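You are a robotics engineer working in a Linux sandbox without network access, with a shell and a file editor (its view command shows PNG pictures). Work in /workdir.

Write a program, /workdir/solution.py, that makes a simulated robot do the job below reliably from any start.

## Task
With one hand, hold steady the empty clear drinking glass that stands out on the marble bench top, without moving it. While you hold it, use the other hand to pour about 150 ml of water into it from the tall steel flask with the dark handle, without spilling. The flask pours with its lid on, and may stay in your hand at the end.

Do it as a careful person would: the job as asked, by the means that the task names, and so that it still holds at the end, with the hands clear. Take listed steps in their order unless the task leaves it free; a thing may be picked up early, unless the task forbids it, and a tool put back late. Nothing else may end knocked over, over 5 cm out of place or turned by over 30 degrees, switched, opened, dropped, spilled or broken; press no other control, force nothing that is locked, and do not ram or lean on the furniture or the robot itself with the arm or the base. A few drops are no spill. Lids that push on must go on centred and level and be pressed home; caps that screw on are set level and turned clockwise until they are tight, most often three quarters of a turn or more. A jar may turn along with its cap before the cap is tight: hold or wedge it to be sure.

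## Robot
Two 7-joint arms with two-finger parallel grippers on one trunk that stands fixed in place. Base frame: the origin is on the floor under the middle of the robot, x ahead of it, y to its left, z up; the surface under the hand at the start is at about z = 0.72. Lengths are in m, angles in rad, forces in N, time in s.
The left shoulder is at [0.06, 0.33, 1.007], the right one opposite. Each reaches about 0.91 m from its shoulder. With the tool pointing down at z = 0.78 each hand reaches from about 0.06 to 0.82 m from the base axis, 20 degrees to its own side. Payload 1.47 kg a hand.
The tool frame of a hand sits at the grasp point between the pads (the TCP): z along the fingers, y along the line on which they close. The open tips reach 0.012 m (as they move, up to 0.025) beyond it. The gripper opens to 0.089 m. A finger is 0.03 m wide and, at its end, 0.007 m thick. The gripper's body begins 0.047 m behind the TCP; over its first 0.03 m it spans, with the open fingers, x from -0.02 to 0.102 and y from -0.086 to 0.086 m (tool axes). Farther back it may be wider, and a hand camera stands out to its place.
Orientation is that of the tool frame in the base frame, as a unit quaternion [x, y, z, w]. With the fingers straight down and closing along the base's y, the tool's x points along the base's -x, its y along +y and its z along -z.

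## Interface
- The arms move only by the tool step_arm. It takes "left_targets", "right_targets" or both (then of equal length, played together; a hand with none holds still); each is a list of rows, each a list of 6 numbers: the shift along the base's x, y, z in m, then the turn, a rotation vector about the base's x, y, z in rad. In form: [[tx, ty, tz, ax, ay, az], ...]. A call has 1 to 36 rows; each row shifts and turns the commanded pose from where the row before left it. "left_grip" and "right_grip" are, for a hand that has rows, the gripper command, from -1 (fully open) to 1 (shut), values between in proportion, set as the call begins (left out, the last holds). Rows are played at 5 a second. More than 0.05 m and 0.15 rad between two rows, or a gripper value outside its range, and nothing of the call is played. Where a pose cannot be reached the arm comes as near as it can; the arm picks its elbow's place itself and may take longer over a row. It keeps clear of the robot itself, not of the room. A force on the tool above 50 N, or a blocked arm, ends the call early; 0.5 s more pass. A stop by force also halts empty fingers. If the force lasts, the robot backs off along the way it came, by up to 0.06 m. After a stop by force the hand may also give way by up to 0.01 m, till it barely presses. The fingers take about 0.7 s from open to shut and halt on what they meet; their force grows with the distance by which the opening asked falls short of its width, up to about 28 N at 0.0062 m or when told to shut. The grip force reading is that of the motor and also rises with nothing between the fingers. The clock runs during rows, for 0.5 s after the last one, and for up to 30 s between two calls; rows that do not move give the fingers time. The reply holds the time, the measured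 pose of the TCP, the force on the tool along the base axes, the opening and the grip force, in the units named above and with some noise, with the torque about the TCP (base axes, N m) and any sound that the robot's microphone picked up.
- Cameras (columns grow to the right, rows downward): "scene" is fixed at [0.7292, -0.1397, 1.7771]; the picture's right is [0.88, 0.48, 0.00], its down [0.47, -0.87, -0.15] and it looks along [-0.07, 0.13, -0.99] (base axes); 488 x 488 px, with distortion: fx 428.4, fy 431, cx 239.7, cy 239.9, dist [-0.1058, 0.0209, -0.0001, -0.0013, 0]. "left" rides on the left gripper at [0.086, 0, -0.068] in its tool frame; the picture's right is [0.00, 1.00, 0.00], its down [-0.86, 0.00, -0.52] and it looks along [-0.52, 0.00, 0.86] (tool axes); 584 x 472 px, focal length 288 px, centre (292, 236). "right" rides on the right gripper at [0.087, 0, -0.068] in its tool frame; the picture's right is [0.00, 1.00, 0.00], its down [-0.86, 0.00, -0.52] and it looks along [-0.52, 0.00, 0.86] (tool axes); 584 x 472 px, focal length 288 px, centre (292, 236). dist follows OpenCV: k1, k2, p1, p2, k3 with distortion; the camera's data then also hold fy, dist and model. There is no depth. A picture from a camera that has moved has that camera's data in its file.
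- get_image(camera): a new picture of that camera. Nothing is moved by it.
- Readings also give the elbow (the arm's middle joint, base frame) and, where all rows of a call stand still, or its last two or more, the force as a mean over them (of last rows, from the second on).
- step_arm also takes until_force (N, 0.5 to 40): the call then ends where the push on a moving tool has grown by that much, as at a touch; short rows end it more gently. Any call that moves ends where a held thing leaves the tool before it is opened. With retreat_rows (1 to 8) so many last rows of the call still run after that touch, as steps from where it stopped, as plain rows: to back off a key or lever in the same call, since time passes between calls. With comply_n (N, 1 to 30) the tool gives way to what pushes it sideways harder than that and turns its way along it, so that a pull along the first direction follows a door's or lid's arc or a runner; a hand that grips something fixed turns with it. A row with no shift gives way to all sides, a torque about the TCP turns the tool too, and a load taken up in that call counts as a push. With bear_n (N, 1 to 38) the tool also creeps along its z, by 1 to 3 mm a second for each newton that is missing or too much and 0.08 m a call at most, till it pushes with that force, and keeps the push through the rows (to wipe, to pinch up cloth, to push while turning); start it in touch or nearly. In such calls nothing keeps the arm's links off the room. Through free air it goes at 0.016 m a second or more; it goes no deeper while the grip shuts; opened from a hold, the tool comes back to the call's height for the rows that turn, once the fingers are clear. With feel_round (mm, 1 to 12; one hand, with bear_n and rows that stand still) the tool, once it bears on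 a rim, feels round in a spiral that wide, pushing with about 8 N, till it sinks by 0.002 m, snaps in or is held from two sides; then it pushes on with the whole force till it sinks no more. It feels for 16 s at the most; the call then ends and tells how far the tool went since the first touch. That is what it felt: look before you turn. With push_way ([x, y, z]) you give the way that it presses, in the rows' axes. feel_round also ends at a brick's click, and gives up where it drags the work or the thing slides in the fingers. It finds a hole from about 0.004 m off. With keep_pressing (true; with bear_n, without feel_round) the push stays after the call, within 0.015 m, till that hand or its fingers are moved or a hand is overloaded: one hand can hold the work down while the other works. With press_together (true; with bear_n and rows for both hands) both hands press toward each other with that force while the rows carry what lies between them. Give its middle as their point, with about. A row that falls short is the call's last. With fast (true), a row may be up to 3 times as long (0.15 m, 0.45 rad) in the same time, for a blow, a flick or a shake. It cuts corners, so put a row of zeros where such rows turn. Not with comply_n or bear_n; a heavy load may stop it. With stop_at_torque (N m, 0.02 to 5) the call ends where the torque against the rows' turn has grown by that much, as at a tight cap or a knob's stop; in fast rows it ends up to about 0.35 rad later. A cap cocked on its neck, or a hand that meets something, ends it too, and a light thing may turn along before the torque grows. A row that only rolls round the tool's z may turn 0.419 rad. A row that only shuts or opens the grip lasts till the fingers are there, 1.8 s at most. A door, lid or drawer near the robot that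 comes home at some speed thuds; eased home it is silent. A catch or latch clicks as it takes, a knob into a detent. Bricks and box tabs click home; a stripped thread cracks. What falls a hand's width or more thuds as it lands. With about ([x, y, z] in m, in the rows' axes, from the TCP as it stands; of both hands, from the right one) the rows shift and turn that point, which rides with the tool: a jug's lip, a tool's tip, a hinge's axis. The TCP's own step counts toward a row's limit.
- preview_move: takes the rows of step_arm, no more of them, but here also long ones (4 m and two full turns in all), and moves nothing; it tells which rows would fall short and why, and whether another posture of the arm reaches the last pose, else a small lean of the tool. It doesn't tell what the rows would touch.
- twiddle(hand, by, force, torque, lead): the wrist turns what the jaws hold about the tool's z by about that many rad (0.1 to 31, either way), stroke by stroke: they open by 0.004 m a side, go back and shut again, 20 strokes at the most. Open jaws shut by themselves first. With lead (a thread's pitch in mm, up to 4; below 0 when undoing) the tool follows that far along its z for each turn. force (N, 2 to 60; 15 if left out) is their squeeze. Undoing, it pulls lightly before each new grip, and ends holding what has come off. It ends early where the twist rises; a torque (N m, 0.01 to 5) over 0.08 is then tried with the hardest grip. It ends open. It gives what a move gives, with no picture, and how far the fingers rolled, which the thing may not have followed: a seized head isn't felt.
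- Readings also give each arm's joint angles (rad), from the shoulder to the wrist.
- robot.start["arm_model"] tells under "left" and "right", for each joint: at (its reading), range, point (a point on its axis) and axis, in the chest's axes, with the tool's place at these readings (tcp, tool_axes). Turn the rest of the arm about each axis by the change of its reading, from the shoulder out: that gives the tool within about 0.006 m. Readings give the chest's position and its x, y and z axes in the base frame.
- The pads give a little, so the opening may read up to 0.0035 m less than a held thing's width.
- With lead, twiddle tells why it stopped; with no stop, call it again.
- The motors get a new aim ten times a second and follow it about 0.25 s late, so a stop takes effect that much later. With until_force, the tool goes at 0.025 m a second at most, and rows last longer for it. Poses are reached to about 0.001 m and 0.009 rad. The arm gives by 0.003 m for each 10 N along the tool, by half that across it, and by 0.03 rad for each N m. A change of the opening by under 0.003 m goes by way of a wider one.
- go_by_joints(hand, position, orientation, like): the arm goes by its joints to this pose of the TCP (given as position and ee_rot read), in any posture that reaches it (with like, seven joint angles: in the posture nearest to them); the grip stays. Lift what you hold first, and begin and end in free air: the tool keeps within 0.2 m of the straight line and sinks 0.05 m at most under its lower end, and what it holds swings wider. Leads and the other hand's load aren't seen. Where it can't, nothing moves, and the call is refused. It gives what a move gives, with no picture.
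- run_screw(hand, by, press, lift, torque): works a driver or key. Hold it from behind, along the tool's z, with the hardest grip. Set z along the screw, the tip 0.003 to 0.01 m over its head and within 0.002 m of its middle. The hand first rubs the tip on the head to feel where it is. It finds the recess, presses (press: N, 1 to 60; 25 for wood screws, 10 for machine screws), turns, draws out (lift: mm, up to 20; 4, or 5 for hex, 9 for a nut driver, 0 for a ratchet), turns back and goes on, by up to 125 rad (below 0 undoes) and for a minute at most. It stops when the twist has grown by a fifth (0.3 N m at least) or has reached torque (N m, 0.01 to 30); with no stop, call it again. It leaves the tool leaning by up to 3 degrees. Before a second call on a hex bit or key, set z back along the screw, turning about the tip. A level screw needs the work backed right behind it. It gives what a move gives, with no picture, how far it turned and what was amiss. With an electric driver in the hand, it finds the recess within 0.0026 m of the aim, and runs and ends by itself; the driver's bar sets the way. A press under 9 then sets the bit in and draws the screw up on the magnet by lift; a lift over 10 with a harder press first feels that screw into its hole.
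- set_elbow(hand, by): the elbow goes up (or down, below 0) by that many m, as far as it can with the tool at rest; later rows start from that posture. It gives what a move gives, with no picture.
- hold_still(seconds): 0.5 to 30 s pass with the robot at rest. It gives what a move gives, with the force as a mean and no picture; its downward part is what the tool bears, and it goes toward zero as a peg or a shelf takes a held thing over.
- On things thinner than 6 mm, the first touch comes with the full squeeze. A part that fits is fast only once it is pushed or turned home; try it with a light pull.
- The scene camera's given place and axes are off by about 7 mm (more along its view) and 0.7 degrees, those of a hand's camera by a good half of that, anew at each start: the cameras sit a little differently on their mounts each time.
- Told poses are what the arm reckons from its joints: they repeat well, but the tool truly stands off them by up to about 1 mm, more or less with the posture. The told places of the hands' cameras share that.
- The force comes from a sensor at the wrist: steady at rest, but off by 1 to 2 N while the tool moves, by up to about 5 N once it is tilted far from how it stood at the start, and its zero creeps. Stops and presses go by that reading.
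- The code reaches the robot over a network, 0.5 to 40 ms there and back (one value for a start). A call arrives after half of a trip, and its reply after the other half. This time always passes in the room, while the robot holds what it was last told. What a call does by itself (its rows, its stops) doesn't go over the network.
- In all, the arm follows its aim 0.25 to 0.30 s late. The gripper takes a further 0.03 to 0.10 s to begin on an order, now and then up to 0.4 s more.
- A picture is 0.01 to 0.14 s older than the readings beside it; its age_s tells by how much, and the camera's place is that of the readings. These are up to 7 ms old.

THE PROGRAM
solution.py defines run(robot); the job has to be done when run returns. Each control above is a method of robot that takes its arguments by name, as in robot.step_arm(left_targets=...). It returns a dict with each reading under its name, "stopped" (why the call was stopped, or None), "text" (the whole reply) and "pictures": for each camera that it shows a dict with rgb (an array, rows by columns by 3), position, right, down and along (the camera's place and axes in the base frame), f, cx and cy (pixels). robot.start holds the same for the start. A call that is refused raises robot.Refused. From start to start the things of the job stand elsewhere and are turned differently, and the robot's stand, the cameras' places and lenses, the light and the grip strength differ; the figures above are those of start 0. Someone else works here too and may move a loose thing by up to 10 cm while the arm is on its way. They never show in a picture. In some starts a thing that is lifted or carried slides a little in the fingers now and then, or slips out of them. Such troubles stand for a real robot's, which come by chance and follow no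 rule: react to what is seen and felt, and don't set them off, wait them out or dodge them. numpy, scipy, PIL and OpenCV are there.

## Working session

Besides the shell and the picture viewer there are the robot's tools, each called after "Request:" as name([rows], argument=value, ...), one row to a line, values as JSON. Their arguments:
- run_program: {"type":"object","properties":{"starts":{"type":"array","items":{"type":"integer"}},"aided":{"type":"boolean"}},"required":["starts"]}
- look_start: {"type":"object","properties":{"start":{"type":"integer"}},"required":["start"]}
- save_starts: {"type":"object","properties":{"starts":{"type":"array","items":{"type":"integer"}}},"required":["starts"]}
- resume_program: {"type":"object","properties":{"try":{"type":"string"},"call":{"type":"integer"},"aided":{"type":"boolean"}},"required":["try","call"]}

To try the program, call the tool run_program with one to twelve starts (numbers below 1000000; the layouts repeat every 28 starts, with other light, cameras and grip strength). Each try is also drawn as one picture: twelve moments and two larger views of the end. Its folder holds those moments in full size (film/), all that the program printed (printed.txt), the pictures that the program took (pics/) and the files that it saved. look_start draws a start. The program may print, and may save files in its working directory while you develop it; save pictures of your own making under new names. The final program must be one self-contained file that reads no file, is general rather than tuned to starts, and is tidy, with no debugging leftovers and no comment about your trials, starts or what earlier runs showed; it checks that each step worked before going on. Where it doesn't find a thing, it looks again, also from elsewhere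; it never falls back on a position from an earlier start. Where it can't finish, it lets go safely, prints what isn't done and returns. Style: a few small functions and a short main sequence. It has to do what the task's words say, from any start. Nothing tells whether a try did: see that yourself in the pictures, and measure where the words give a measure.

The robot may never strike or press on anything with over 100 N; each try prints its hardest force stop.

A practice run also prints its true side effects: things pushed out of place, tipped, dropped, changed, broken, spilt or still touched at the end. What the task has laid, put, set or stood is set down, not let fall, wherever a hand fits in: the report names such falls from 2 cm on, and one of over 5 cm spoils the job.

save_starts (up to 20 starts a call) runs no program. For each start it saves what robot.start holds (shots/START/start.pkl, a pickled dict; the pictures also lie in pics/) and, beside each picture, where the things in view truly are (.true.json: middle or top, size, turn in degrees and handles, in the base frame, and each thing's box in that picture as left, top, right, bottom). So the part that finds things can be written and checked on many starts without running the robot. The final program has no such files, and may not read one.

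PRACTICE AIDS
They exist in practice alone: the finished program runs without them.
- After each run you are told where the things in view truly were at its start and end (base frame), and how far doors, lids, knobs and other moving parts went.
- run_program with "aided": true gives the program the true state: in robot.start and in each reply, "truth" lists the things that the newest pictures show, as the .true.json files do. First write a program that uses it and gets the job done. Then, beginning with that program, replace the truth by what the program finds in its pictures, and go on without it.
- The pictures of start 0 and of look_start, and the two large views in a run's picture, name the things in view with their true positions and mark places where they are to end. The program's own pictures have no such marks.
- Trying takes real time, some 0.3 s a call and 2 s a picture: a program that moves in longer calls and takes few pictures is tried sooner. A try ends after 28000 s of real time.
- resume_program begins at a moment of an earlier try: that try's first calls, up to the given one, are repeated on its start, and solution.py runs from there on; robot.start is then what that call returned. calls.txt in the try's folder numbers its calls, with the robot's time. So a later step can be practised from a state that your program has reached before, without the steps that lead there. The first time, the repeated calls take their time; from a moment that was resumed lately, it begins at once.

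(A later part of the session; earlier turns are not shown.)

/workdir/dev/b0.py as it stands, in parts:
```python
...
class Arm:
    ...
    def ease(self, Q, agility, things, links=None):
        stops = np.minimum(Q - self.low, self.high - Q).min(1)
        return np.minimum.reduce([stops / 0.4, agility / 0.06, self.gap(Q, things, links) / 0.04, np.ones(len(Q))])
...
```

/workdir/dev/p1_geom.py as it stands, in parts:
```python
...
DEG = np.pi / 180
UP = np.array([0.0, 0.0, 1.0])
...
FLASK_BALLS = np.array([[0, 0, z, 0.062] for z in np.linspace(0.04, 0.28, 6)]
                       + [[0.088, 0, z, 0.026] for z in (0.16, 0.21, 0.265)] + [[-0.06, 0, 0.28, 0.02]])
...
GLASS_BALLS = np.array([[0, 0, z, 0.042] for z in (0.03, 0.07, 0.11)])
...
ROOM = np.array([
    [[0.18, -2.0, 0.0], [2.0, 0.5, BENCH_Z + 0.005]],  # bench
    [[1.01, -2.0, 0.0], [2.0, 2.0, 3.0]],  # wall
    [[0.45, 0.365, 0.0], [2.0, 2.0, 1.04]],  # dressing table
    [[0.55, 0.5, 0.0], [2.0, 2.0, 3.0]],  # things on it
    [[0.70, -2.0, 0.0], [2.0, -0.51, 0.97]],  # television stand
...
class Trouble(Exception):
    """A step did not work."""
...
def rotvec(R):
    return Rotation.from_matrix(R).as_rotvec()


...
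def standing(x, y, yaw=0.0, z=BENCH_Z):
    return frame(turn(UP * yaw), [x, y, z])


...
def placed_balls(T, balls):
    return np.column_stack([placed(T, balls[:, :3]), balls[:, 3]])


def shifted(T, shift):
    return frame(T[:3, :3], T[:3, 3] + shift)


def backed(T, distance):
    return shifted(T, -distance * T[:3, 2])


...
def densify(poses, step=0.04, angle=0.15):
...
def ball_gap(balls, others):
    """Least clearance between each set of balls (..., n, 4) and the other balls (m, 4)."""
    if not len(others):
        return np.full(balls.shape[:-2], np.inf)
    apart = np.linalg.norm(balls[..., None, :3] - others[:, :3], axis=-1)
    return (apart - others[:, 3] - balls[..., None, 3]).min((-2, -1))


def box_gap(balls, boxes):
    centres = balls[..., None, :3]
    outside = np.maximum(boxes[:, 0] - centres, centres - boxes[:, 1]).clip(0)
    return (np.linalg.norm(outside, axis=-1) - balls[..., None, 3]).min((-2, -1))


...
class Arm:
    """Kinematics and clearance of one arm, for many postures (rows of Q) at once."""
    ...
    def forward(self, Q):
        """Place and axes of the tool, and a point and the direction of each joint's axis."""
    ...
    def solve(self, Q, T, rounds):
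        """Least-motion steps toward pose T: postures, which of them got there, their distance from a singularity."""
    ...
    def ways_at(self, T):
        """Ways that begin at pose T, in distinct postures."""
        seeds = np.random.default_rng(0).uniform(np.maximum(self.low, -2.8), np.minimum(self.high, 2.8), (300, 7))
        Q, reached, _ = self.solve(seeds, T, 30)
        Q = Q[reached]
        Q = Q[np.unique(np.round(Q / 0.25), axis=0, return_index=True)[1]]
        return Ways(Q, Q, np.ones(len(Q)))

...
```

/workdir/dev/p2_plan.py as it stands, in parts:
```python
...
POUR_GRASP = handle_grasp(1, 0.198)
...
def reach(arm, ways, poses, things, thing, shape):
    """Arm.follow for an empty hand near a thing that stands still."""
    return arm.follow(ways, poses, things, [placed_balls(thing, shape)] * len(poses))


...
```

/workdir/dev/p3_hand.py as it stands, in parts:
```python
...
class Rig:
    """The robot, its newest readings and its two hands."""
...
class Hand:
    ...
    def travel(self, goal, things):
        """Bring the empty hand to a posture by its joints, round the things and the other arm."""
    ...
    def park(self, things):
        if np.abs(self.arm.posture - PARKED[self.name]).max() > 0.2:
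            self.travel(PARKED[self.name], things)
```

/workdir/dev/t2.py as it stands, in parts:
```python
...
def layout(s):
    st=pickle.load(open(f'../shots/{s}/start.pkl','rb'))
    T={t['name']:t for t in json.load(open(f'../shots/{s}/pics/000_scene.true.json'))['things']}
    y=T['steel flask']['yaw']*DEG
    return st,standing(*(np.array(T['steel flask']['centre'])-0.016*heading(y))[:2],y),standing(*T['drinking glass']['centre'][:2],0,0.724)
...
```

View /workdir/runs/011_start12/film.png

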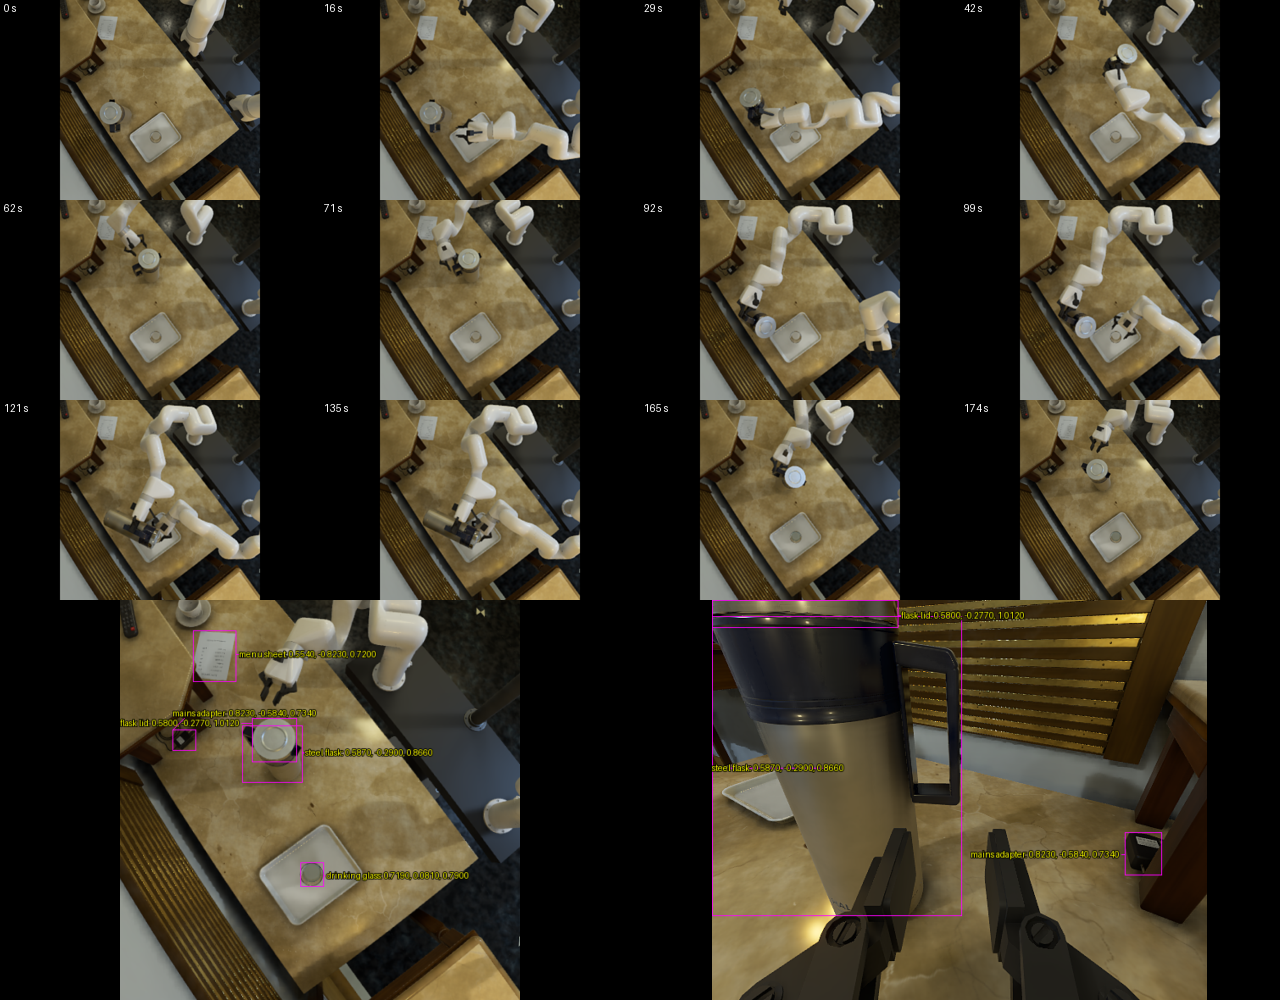

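```bash
cd /workdir/dev; cat > e7.py <<'EOF'

np.set_printoptions(precision=2, suppress=True, linewidth=200)
def parts(A,q):
    balls=A.balls(q[None]); hand, upper = balls[:, A.LINKS:, None], balls[:, None, :5]
    folded = (np.linalg.norm(hand[..., :3] - upper[..., :3], axis=3) - hand[..., 3] - upper[..., 3]).min()
    return f"box {box_gap(balls,ROOM)[0]:.3f} col {ball_gap(balls[:,6:],A.column)[0]:.3f} fold {folded:.3f}"
def run(robot):
    rig = Rig(robot); right=rig.right; A=right.arm
    T={t['name']:t for t in robot.start['truth']}
    F=standing(*T['flask lid']['centre'][:2],T['steel flask']['yaw']*DEG); G=standing(*T['drinking glass']['centre'][:2],0,0.724)
    things=np.vstack([placed_balls(F,FLASK_BALLS),placed_balls(G,GLASS_BALLS)])
    rig.left.park(things); out=open('verbose.txt','w')
    call=rig.call
    def loud(control,**kw):
        q0=A.posture
        try: ok=call(control,**kw)
        except Trouble as e:
            print('   REFUSED',q0,'->',np.array(kw['like']),parts(A,np.array(kw['like'])),file=out); raise
        if control=='go_by_joints' and kw['hand']=='right':
            d=np.abs(A.posture-kw['like']).max()
            print('   leg',np.array(kw['like']),f'off {d:.2f}',A.posture if d>0.15 else '',parts(A,np.array(kw['like'])),file=out)
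            if d>0.15 and np.abs(A.posture-q0).max()<0.1: raise Trouble('stuck')
        return ok
    rig.call=loud
    for d,up in ((0.14,0),(0.10,0.05),(0.08,0.1)):
        P=shifted(backed(F@POUR_GRASP,d),up*UP)
        w=reach(A,A.ways_at(P),densify([P,backed(F@POUR_GRASP,0.07),F@POUR_GRASP]),placed_balls(G,GLASS_BALLS),F,FLASK_BALLS)
        chosen=[]
        for k in np.argsort(-w.ease):
            if all(np.abs(w.first[k]-c).max()>0.8 for c in chosen) and len(chosen)<4:
                chosen.append(w.first[k]); print(d,up,f'{w.ease[k]:.2f}',w.first[k],parts(A,w.first[k]),file=out)
                try: right.travel(w.first[k],things); print(' ok',file=out)
                except Trouble as e: print(' ',e,file=out)
                if len(chosen)==1:
                    r=robot.preview_move(right_targets=[[0.03,0,0,0,0,0],[-0.15,0,0,0,0,0],[-0.1,0,0,0,0,0]]); print({k:v for k,v in r.items()},file=out)
                try: right.park(things)
                except Trouble as e: print(' park',e,file=out)
    out.close()
EOF
cat p1_geom.py p2_plan.py p3_hand.py e7.py > ../solution.py
```

```text
(no output)
```

Request:
run_program(starts=[19,3], aided=true)

```text
start 19: the program ran to its end; ended at 121 s after 61 calls; force stops 0; side effects: none; picture: runs/012_start19/film.png
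truly, at the start (base frame, m): drinking glass middle [0.773, 0.031, 0.79], turned -90.0 degrees; steel flask middle [0.611, -0.27, 0.866], turned -87.0 degrees; flask lid middle [0.61, -0.254, 1.012], turned -87.0 degrees
truly, at the end (base frame, m): drinking glass middle [0.773, 0.031, 0.79], turned -90.0 degrees; steel flask middle [0.611, -0.27, 0.866], turned -87.0 degrees; flask lid middle [0.61, -0.254, 1.012], turned -87.0 degrees

start 3: the program ran to its end; ended at 157 s after 77 calls; force stops 0; side effects: none; picture: runs/012_start3/film.png
truly, at the start (base frame, m): drinking glass middle [0.686, 0.015, 0.79], turned -90.0 degrees; steel flask middle [0.689, -0.267, 0.866], turned -64.0 degrees; flask lid middle [0.682, -0.253, 1.012], turned -64.0 degrees
truly, at the end (base frame, m): drinking glass middle [0.686, 0.015, 0.79], turned -90.0 degrees; steel flask middle [0.689, -0.267, 0.866], turned -64.0 degrees; flask lid middle [0.682, -0.253, 1.012], turned -64.0 degrees
```

```bash
cd /workdir; for s in 19 3; do grep -v "off 0.0" runs/012_start$s/verbose.txt | cut -c1-420 | grep -v "^{" ; done; grep "^{" runs/012_start19/verbose.txt | head -1 | cut -c1-900
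```

```text
0.14 0 0.61 [-2.29  1.52  1.23  2.9   2.62  0.58  1.81] box 0.094 col 0.035 fold 0.258
   REFUSED [-1.83  1.2   1.05  2.83  2.23  0.94  1.34] -> [-2.29  1.52  1.23  2.9   2.62  0.58  1.81] box 0.094 col 0.035 fold 0.258
  go_by_joints was refused: it found no way there; nothing moved
0.14 0 0.60 [ 0.88 -1.41 -1.86  2.92  2.59  0.64  1.95] box 0.106 col 0.032 fold 0.258
   REFUSED [ 0.2  -0.6  -0.5   2.05 -0.26  1.58 -2.37] -> [ 0.64 -1.12 -1.37  2.61  1.57  0.98  0.41] box 0.180 col 0.085 fold 0.270
  go_by_joints was refused: it found no way there; nothing moved
0.14 0 0.46 [ 1.66 -1.42 -2.16  2.97 -0.59 -1.47 -1.32] box 0.057 col 0.016 fold 0.136
   leg [ 1.31 -1.22 -1.76  2.75 -0.51 -0.73 -1.58] off 0.56 [ 1.26 -1.54 -1.58  2.79 -0.04 -0.65 -2.14] box 0.145 col 0.075 fold 0.216
 ok
0.14 0 0.43 [-1.46  1.4   0.97  2.97 -0.59 -1.49 -1.3 ] box 0.055 col 0.016 fold 0.134
   REFUSED [-1.13  0.68  0.6   2.58 -0.39 -0.79 -1.58] -> [-1.46  1.4   0.97  2.97 -0.59 -1.49 -1.3 ] box 0.055 col 0.016 fold 0.134
  go_by_joints was refused: it found no way there; nothing moved
0.1 0.05 0.59 [ 0.94 -0.8  -1.33  2.88  2.82  0.85  2.56] box 0.173 col 0.051 fold 0.273
   REFUSED [ 0.2  -0.6  -0.5   2.05 -0.26  1.58 -2.37] -> [ 0.66 -0.73 -1.01  2.56  1.63  1.13  0.67] box 0.254 col 0.096 fold 0.266
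  go_by_joints was refused: it found no way there; nothing moved
0.1 0.05 0.59 [ 1.68 -1.33 -1.86  2.92 -0.28 -1.41 -1.27] box 0.111 col 0.042 fold 0.146
   leg [ 1.33 -1.2  -1.58  2.66 -0.28 -0.85 -1.52] off 2.84 [-1.42 -0.39  0.93  2.6   2.56  1.17 -2.96] box 0.141 col 0.108 fold 0.207
   leg [ 1.68 -1.33 -1.86  2.92 -0.28 -1.41 -1.27] off 0.15 [ 1.65 -1.47 -1.82  2.93 -0.25 -1.4  -1.42] box 0.111 col 0.042 fold 0.146
 ok
   leg [ 1.32 -1.3  -1.55  2.68 -0.25 -0.8  -1.61] off 0.10  box 0.145 col 0.105 fold 0.212
0.1 0.05 0.59 [-1.47  1.34  1.29  2.92 -0.27 -1.41 -1.28] box 0.112 col 0.042 fold 0.146
   REFUSED [-1.22  0.81  0.88  2.72 -0.2  -1.13 -1.35] -> [-1.47  1.34  1.29  2.92 -0.27 -1.41 -1.28] box 0.112 col 0.042 fold 0.146
  go_by_joints was refused: it found no way there; nothing moved
0.1 0.05 0.59 [-2.18  0.86  1.77  2.88  2.82  0.83  2.49] box 0.173 col 0.052 fold 0.273
 ok
0.08 0.1 0.68 [-1.5   1.44  1.59  2.89  0.02 -1.34 -1.45] box 0.176 col 0.063 fold 0.156
   leg [-1.5   1.16  1.45  2.64  0.15 -1.29 -1.54] off 0.10  box 0.069 col 0.119 fold 0.161
 ok
0.08 0.1 0.68 [ 1.64 -1.47 -1.54  2.89  0.03 -1.34 -1.48] box 0.176 col 0.063 fold 0.156
   leg [ 1.35 -1.3  -1.33  2.72 -0.03 -0.74 -1.66] off 2.47 [-0.95 -0.48  0.58  2.61  2.44  1.09 -2.83] box 0.213 col 0.105 fold 0.218
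 ok
0.08 0.1 0.17 [ 1.78 -0.64 -1.88  2.87 -0.18 -1.4  -0.58] box 0.145 col 0.060 fold 0.148
   leg [ 1.44 -0.65 -1.62  2.63 -0.2  -0.87 -0.95] off 0.49 [ 1.45 -0.99 -1.46  2.64  0.1  -0.85 -1.44] box 0.144 col 0.118 fold 0.206
 ok
0.08 0.1 0.17 [-1.35  0.63  1.26  2.87 -0.18 -1.4  -0.58] box 0.145 col 0.060 fold 0.148
 ok
0.14 0 1.00 [-1.42  1.12  0.84  2.31 -1.27 -0.87 -0.28] box 0.058 col 0.148 fold 0.190
   leg [-1.42  1.12  0.84  2.31 -1.27 -0.87 -0.28] off 2.90 [ 1.27 -1.78 -1.78  2.57 -0.06 -0.26 -1.81] box 0.058 col 0.148 fold 0.190
   leg [ 1.07 -1.5  -1.52  2.51 -0.18 -0.27 -1.58] off 0.12  box 0.084 col 0.148 fold 0.253
   leg [-1.42  1.12  0.84  2.31 -1.27 -0.87 -0.28] off 0.45 [-0.97  0.85  0.41  2.26 -1.15 -1.26 -0.06] box 0.058 col 0.148 fold 0.190
 ok
0.14 0 1.00 [ 0.57  0.56 -1.08  2.5   2.38  1.7  -2.56] box 0.089 col 0.127 fold 0.244
 ok
0.14 0 1.00 [ 1.8  -1.05 -2.37  2.3  -1.25 -0.96 -0.23] box 0.059 col 0.151 fold 0.181
 ok
0.14 0 0.82 [-1.85  1.72  1.26  2.54 -0.53 -0.27 -1.38] box 0.085 col 0.128 fold 0.251
 ok
0.1 0.05 1.00 [-1.44  1.13  1.04  2.3  -1.13 -0.72 -0.32] box 0.072 col 0.164 fold 0.208
 ok
0.1 0.05 1.00 [ 1.8  -1.   -2.21  2.28 -1.14 -0.85 -0.21] box 0.072 col 0.170 fold 0.195
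   leg [ 1.8  -1.   -2.21  2.28 -1.14 -0.85 -0.21] off 1.39 [ 1.45 -1.66 -1.67  2.49 -0.11 -0.35 -1.6 ] box 0.072 col 0.170 fold 0.195
   leg [ 1.73 -1.12 -2.11  2.31 -0.95 -0.76 -0.46] off 0.97 [ 1.51 -1.6  -1.74  2.46 -0.26 -0.46 -1.43] box 0.056 col 0.166 fold 0.208
 ok
0.1 0.05 1.00 [ 0.66  0.39 -1.1   2.42  2.34  1.45 -2.52] box 0.072 col 0.146 fold 0.260
 ok
0.1 0.05 0.98 [-1.68  1.51  1.6   2.14  2.31  0.02  2.47] box 0.072 col 0.209 fold 0.247
 ok
0.08 0.1 1.00 [-2.39 -0.23  2.    2.35  2.28  1.26 -2.48] box 0.082 col 0.160 fold 0.267
   leg [-2.39 -0.23  2.    2.35  2.28  1.26 -2.48] off 0.10  box 0.082 col 0.160 fold 0.267
 ok
0.08 0.1 1.00 [-1.42  0.99  1.11  2.27 -1.07 -0.71 -0.21] box 0.082 col 0.173 fold 0.210
 ok
0.08 0.1 1.00 [-1.61  1.41  1.66  2.06  2.51  0.    2.39] box 0.082 col 0.233 fold 0.245
 ok
0.08 0.1 1.00 [ 0.92  0.37 -1.33  2.36  2.33  1.35 -2.41] box 0.082 col 0.158 fold 0.264
 ok
{'stopped': None, 'text': "right hand would fall short: row 2, 3 (row 2: the arm would meet the robot's body; short by 0.056 m and 0.0 rad; no clear posture reaches the last pose from here; it does with the tool turned by [-0.052, 0.07, 0.524] rad about the base axes)", 'right hand would fall short': "row 2, 3 (row 2: the arm would meet the robot's body; short by 0.056 m and 0.0 rad; no clear posture reaches the last pose from here; it does with the tool turned by [-0.052, 0.07, 0.524] rad about the base axes)", 'truth': [{'name': 'drinking glass', 'centre': [0.773, 0.031, 0.79], 'size': [0.071, 0.071, 0.132], 'yaw': -90.0, 'tilt': 0, 'foot_top_z': [0.724, 0.856]}, {'name': 'steel flask', 'centre': [0.611, -0.27, 0.866], 'size': [0.18, 0.114, 0.292], 'yaw': -87.0, 'tilt': 0, 'foot_top_z': [0.72, 1.012], 'handles': [[0.615, -0.354, 0.933]]}, {'name': 'flask lid', 'centre':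 [0.61, -0.254, 
```

```bash
cd /workdir/dev; cat > t6.py <<'EOF'
from t2 import *
import re
st,F,G=layout(3); A=Arm(st,'right')
def arr(s): return np.array([float(x) for x in s.split()])
rows=[]
for s in (19,3):
    q=np.array(layout(s)[0]['right_joint angles'])
    for l in open(f'../runs/012_start{s}/verbose.txt'):
        v=[arr(x) for x in re.findall(r'\[([-\d. ]+)\]',l)]
        if l.startswith('   leg'):
            off=float(re.search(r'off ([\d.]+)',l).group(1)); rows.append((off,q,v[0])); q=v[1] if len(v)>1 else v[0]
        elif 'REFUSED' in l: rows.append((9,v[0],v[1]))
rows.sort(key=lambda r:-r[0])
seen=[]
for off,a,b in rows:
    if any(np.abs(a-x).max()+np.abs(b-y).max()<0.3 for x,y in seen): continue
    seen.append((a,b))
    if off<0.15 and np.abs(a-b).max()<1.4: continue
    Q=np.linspace(a,b,30); p,R,pts,ax=A.forward(Q); B=A.balls(Q)
    line=np.linspace(p[0],p[-1],30); dev=np.linalg.norm(p-line,axis=1).max()
    fore=min(ball_gap(B[i,[15,16,17,18,19,20]][None],B[i,4:10])[0] for i in range(30))
    tw=np.linalg.norm(rotvec(R[0].T@R[-1]))
    print(f'{off:.2f} dq {np.abs(a-b).max():.1f} dev {dev:.2f} z {p[0,2]:.2f} {p[:,2].min():.2f} {p[-1,2]:.2f} col {ball_gap(B[:,6:],A.column).min():.3f} fore {fore:.3f} tw {tw:.1f} ag {A.solve(Q,np.eye(4),0)[2][-1]:.2f}',b)
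EOF
python t6.py
```

```text
9.00 dq 0.5 dev 0.01 z 0.86 0.86 0.92 col 0.035 fore 0.108 tw 1.0 ag 0.09 [-2.29  1.52  1.23  2.9   2.62  0.58  1.81]
9.00 dq 2.8 dev 0.10 z 1.13 1.12 1.16 col 0.084 fore 0.095 tw 2.4 ag 0.12 [ 0.64 -1.12 -1.37  2.61  1.57  0.98  0.41]
9.00 dq 0.7 dev 0.06 z 0.80 0.79 0.92 col 0.017 fore 0.107 tw 1.3 ag 0.08 [-1.46  1.4   0.97  2.97 -0.59 -1.49 -1.3 ]
9.00 dq 3.0 dev 0.10 z 1.13 1.11 1.19 col 0.097 fore 0.095 tw 2.5 ag 0.10 [ 0.66 -0.73 -1.01  2.56  1.63  1.13  0.67]
9.00 dq 0.5 dev 0.03 z 0.86 0.86 0.97 col 0.043 fore 0.107 tw 0.8 ag 0.09 [-1.47  1.34  1.29  2.92 -0.27 -1.41 -1.28]
2.90 dq 0.6 dev 0.04 z 0.81 0.81 0.92 col 0.147 fore 0.107 tw 1.4 ag 0.07 [-1.42  1.12  0.84  2.31 -1.27 -0.87 -0.28]
2.84 dq 2.4 dev 0.10 z 1.13 1.08 1.08 col 0.108 fore 0.095 tw 2.1 ag 0.10 [ 1.33 -1.2  -1.58  2.66 -0.28 -0.85 -1.52]
1.39 dq 0.6 dev 0.01 z 1.04 0.97 0.97 col 0.169 fore 0.107 tw 0.6 ag 0.07 [ 1.8  -1.   -2.21  2.28 -1.14 -0.85 -0.21]
0.97 dq 1.1 dev 0.03 z 0.97 0.93 0.96 col 0.155 fore 0.106 tw 0.1 ag 0.07 [ 1.73 -1.12 -2.11  2.31 -0.95 -0.76 -0.46]
0.49 dq 2.5 dev 0.10 z 1.13 1.07 1.07 col 0.119 fore 0.095 tw 2.1 ag 0.08 [ 1.44 -0.65 -1.62  2.63 -0.2  -0.87 -0.95]
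0.45 dq 0.3 dev 0.01 z 0.85 0.85 0.92 col 0.147 fore 0.109 tw 0.5 ag 0.07 [-1.42  1.12  0.84  2.31 -1.27 -0.87 -0.28]
0.15 dq 0.7 dev 0.02 z 1.06 0.97 0.97 col 0.043 fore 0.107 tw 0.5 ag 0.09 [ 1.68 -1.33 -1.86  2.92 -0.28 -1.41 -1.27]
0.08 dq 2.2 dev 0.05 z 0.89 0.88 0.97 col 0.051 fore 0.094 tw 2.8 ag 0.08 [-2.18  0.86  1.77  2.88  2.82  0.83  2.49]
0.08 dq 2.0 dev 0.09 z 1.13 0.82 0.82 col 0.114 fore 0.095 tw 1.1 ag 0.06 [-1.25  0.41  0.77  2.64 -0.26 -0.46 -1.65]
0.08 dq 2.0 dev 0.10 z 1.13 1.07 1.07 col 0.186 fore 0.095 tw 1.7 ag 0.07 [ 0.7   0.11 -1.13  2.19  1.7   1.36 -2.43]
0.07 dq 2.7 dev 0.08 z 1.13 0.89 0.89 col 0.099 fore 0.095 tw 2.3 ag 0.12 [-1.18  0.13  0.69  2.55  1.55  1.15  0.31]
0.07 dq 2.0 dev 0.10 z 1.13 1.07 1.07 col 0.199 fore 0.094 tw 1.3 ag 0.07 [-1.8  -0.37  1.36  2.13  1.62  1.26 -2.5 ]
0.06 dq 1.8 dev 0.10 z 1.13 1.04 1.04 col 0.188 fore 0.095 tw 1.7 ag 0.06 [ 1.41 -0.91 -1.79  2.22 -0.92 -0.25 -0.74]
0.05 dq 2.4 dev 0.10 z 1.08 1.06 1.06 col 0.051 fore 0.094 tw 0.4 ag 0.08 [ 0.93 -1.1  -1.18  2.84  0.41 -0.79 -1.68]
0.04 dq 3.1 dev 0.10 z 1.13 0.88 0.88 col 0.199 fore 0.095 tw 1.9 ag 0.09 [-1.1   0.47  0.77  2.13  1.5   0.66  0.71]
0.04 dq 2.4 dev 0.08 z 1.13 0.96 0.96 col 0.204 fore 0.095 tw 3.0 ag 0.10 [-0.69  0.15  0.42  2.12  1.21  0.75  0.01]
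0.03 dq 2.4 dev 0.10 z 1.13 0.87 0.87 col 0.070 fore 0.095 tw 2.1 ag 0.12 [-1.04  0.44  0.6   2.67  1.36  1.43  0.01]
0.03 dq 2.1 dev 0.10 z 1.13 1.07 1.07 col 0.051 fore 0.094 tw 0.4 ag 0.08 [ 1.19 -1.3  -1.18  2.84  0.45 -0.92 -1.71]
0.03 dq 2.4 dev 0.10 z 1.13 0.90 0.91 col 0.092 fore 0.095 tw 1.7 ag 0.06 [-1.1   0.21  0.72  2.76 -0.08 -0.79 -1.08]
0.03 dq 1.6 dev 0.07 z 1.02 0.82 0.82 col 0.224 fore 0.095 tw 2.9 ag 0.08 [-1.06  0.76  0.82  2.01  1.6   0.52  0.79]
0.02 dq 2.3 dev 0.05 z 0.97 0.87 0.88 col 0.051 fore 0.094 tw 2.7 ag 0.13 [-1.12  0.16  0.63  2.53  1.48  1.15  0.18]
0.02 dq 1.6 dev 0.09 z 1.33 0.85 0.85 col 0.151 fore 0.106 tw 1.1 ag 0.07 [-1.14  0.82  0.58  2.33 -1.14 -0.8  -0.43]
0.02 dq 1.4 dev 0.03 z 0.85 0.85 0.88 col 0.187 fore 0.113 tw 2.7 ag 0.11 [-0.88  0.22  0.61  2.22  0.98  0.78 -0.03]
0.02 dq 1.6 dev 0.10 z 1.13 0.83 0.83 col 0.196 fore 0.095 tw 1.1 ag 0.05 [-0.97  0.54  0.65  2.2  -0.82 -0.06 -0.8 ]
0.02 dq 1.8 dev 0.06 z 0.96 0.83 0.85 col 0.204 fore 0.109 tw 2.8 ag 0.07 [-1.46  0.99  1.23  2.08  2.32  0.16  1.77]
0.01 dq 1.6 dev 0.08 z 0.80 0.79 1.01 col 0.122 fore 0.100 tw 1.2 ag 0.12 [-0.24 -0.18 -0.14  2.22 -0.3   0.8  -2.11]
0.01 dq 2.3 dev 0.09 z 1.08 1.08 1.13 col 0.104 fore 0.095 tw 2.1 ag 0.13 [ 0.22 -0.62 -0.52  2.06 -0.26  1.53 -2.36]
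0.01 dq 1.8 dev 0.07 z 0.83 0.83 1.13 col 0.159 fore 0.095 tw 0.8 ag 0.13 [ 0.2  -0.6  -0.5   2.05 -0.26  1.58 -2.37]
0.01 dq 2.2 dev 0.10 z 1.13 0.86 0.86 col 0.154 fore 0.095 tw 1.2 ag 0.08 [-1.03  0.46  0.74  2.5   0.11 -0.59 -1.86]
0.01 dq 2.0 dev 0.10 z 1.02 1.02 1.17 col 0.062 fore 0.100 tw 1.8 ag 0.13 [ 0.64 -0.86 -0.82  2.3  -0.17  0.69 -2.1 ]
0.01 dq 1.6 dev 0.06 z 0.83 0.83 1.13 col 0.142 fore 0.095 tw 1.2 ag 0.13 [ 0.2  -0.6  -0.5   2.05 -0.26  1.58 -2.37]
0.01 dq 1.5 dev 0.10 z 1.10 0.93 0.93 col 0.210 fore 0.095 tw 1.4 ag 0.08 [-0.15  0.2   0.    2.1  -1.09  0.52 -1.2 ]
0.01 dq 1.8 dev 0.10 z 0.92 0.92 1.03 col 0.127 fore 0.094 tw 1.5 ag 0.11 [ 0.31 -0.21 -0.69  2.2   0.63  1.61 -2.44]
0.01 dq 1.7 dev 0.09 z 1.02 1.02 1.13 col 0.184 fore 0.096 tw 1.6 ag 0.13 [ 0.23 -0.61 -0.54  2.05 -0.28  1.53 -2.33]
0.01 dq 1.8 dev 0.10 z 0.97 0.97 1.13 col 0.169 fore 0.106 tw 1.7 ag 0.11 [ 0.62 -0.72 -0.95  2.11 -0.5   0.94 -1.8 ]
0.01 dq 1.9 dev 0.10 z 1.05 1.05 1.10 col 0.176 fore 0.094 tw 1.6 ag 0.12 [ 0.23 -0.51 -0.55  2.07 -0.01  1.56 -2.39]
0.01 dq 2.3 dev 0.06 z 0.88 0.88 1.13 col 0.187 fore 0.095 tw 3.1 ag 0.13 [ 0.2  -0.6  -0.5   2.05 -0.26  1.58 -2.37]
0.00 dq 2.1 dev 0.04 z 0.86 0.86 1.13 col 0.159 fore 0.095 tw 2.6 ag 0.13 [ 0.2  -0.6  -0.5   2.05 -0.26  1.58 -2.37]
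0.00 dq 2.3 dev 0.10 z 0.92 0.92 1.11 col 0.017 fore 0.100 tw 1.9 ag 0.12 [ 0.57 -0.83 -0.93  2.3  -0.35  0.79 -2.11]
0.00 dq 2.6 dev 0.07 z 0.88 0.88 1.13 col 0.104 fore 0.095 tw 2.4 ag 0.13 [ 0.2  -0.6  -0.5   2.05 -0.26  1.58 -2.37]
0.00 dq 2.4 dev 0.10 z 1.08 1.08 1.12 col 0.116 fore 0.096 tw 2.1 ag 0.12 [ 0.27 -0.6  -0.57  2.08 -0.26  1.43 -2.28]
0.00 dq 1.9 dev 0.10 z 1.06 1.06 1.14 col 0.185 fore 0.094 tw 1.5 ag 0.13 [-0.05 -0.57 -0.27  2.07 -0.02  1.54 -2.38]
0.00 dq 2.2 dev 0.05 z 0.87 0.87 1.13 col 0.210 fore 0.095 tw 3.0 ag 0.13 [ 0.2  -0.6  -0.5   2.05 -0.26  1.58 -2.37]
0.00 dq 1.9 dev 0.09 z 1.06 1.06 1.13 col 0.181 fore 0.095 tw 1.7 ag 0.13 [ 0.2  -0.6  -0.5   2.05 -0.26  1.58 -2.37]
```

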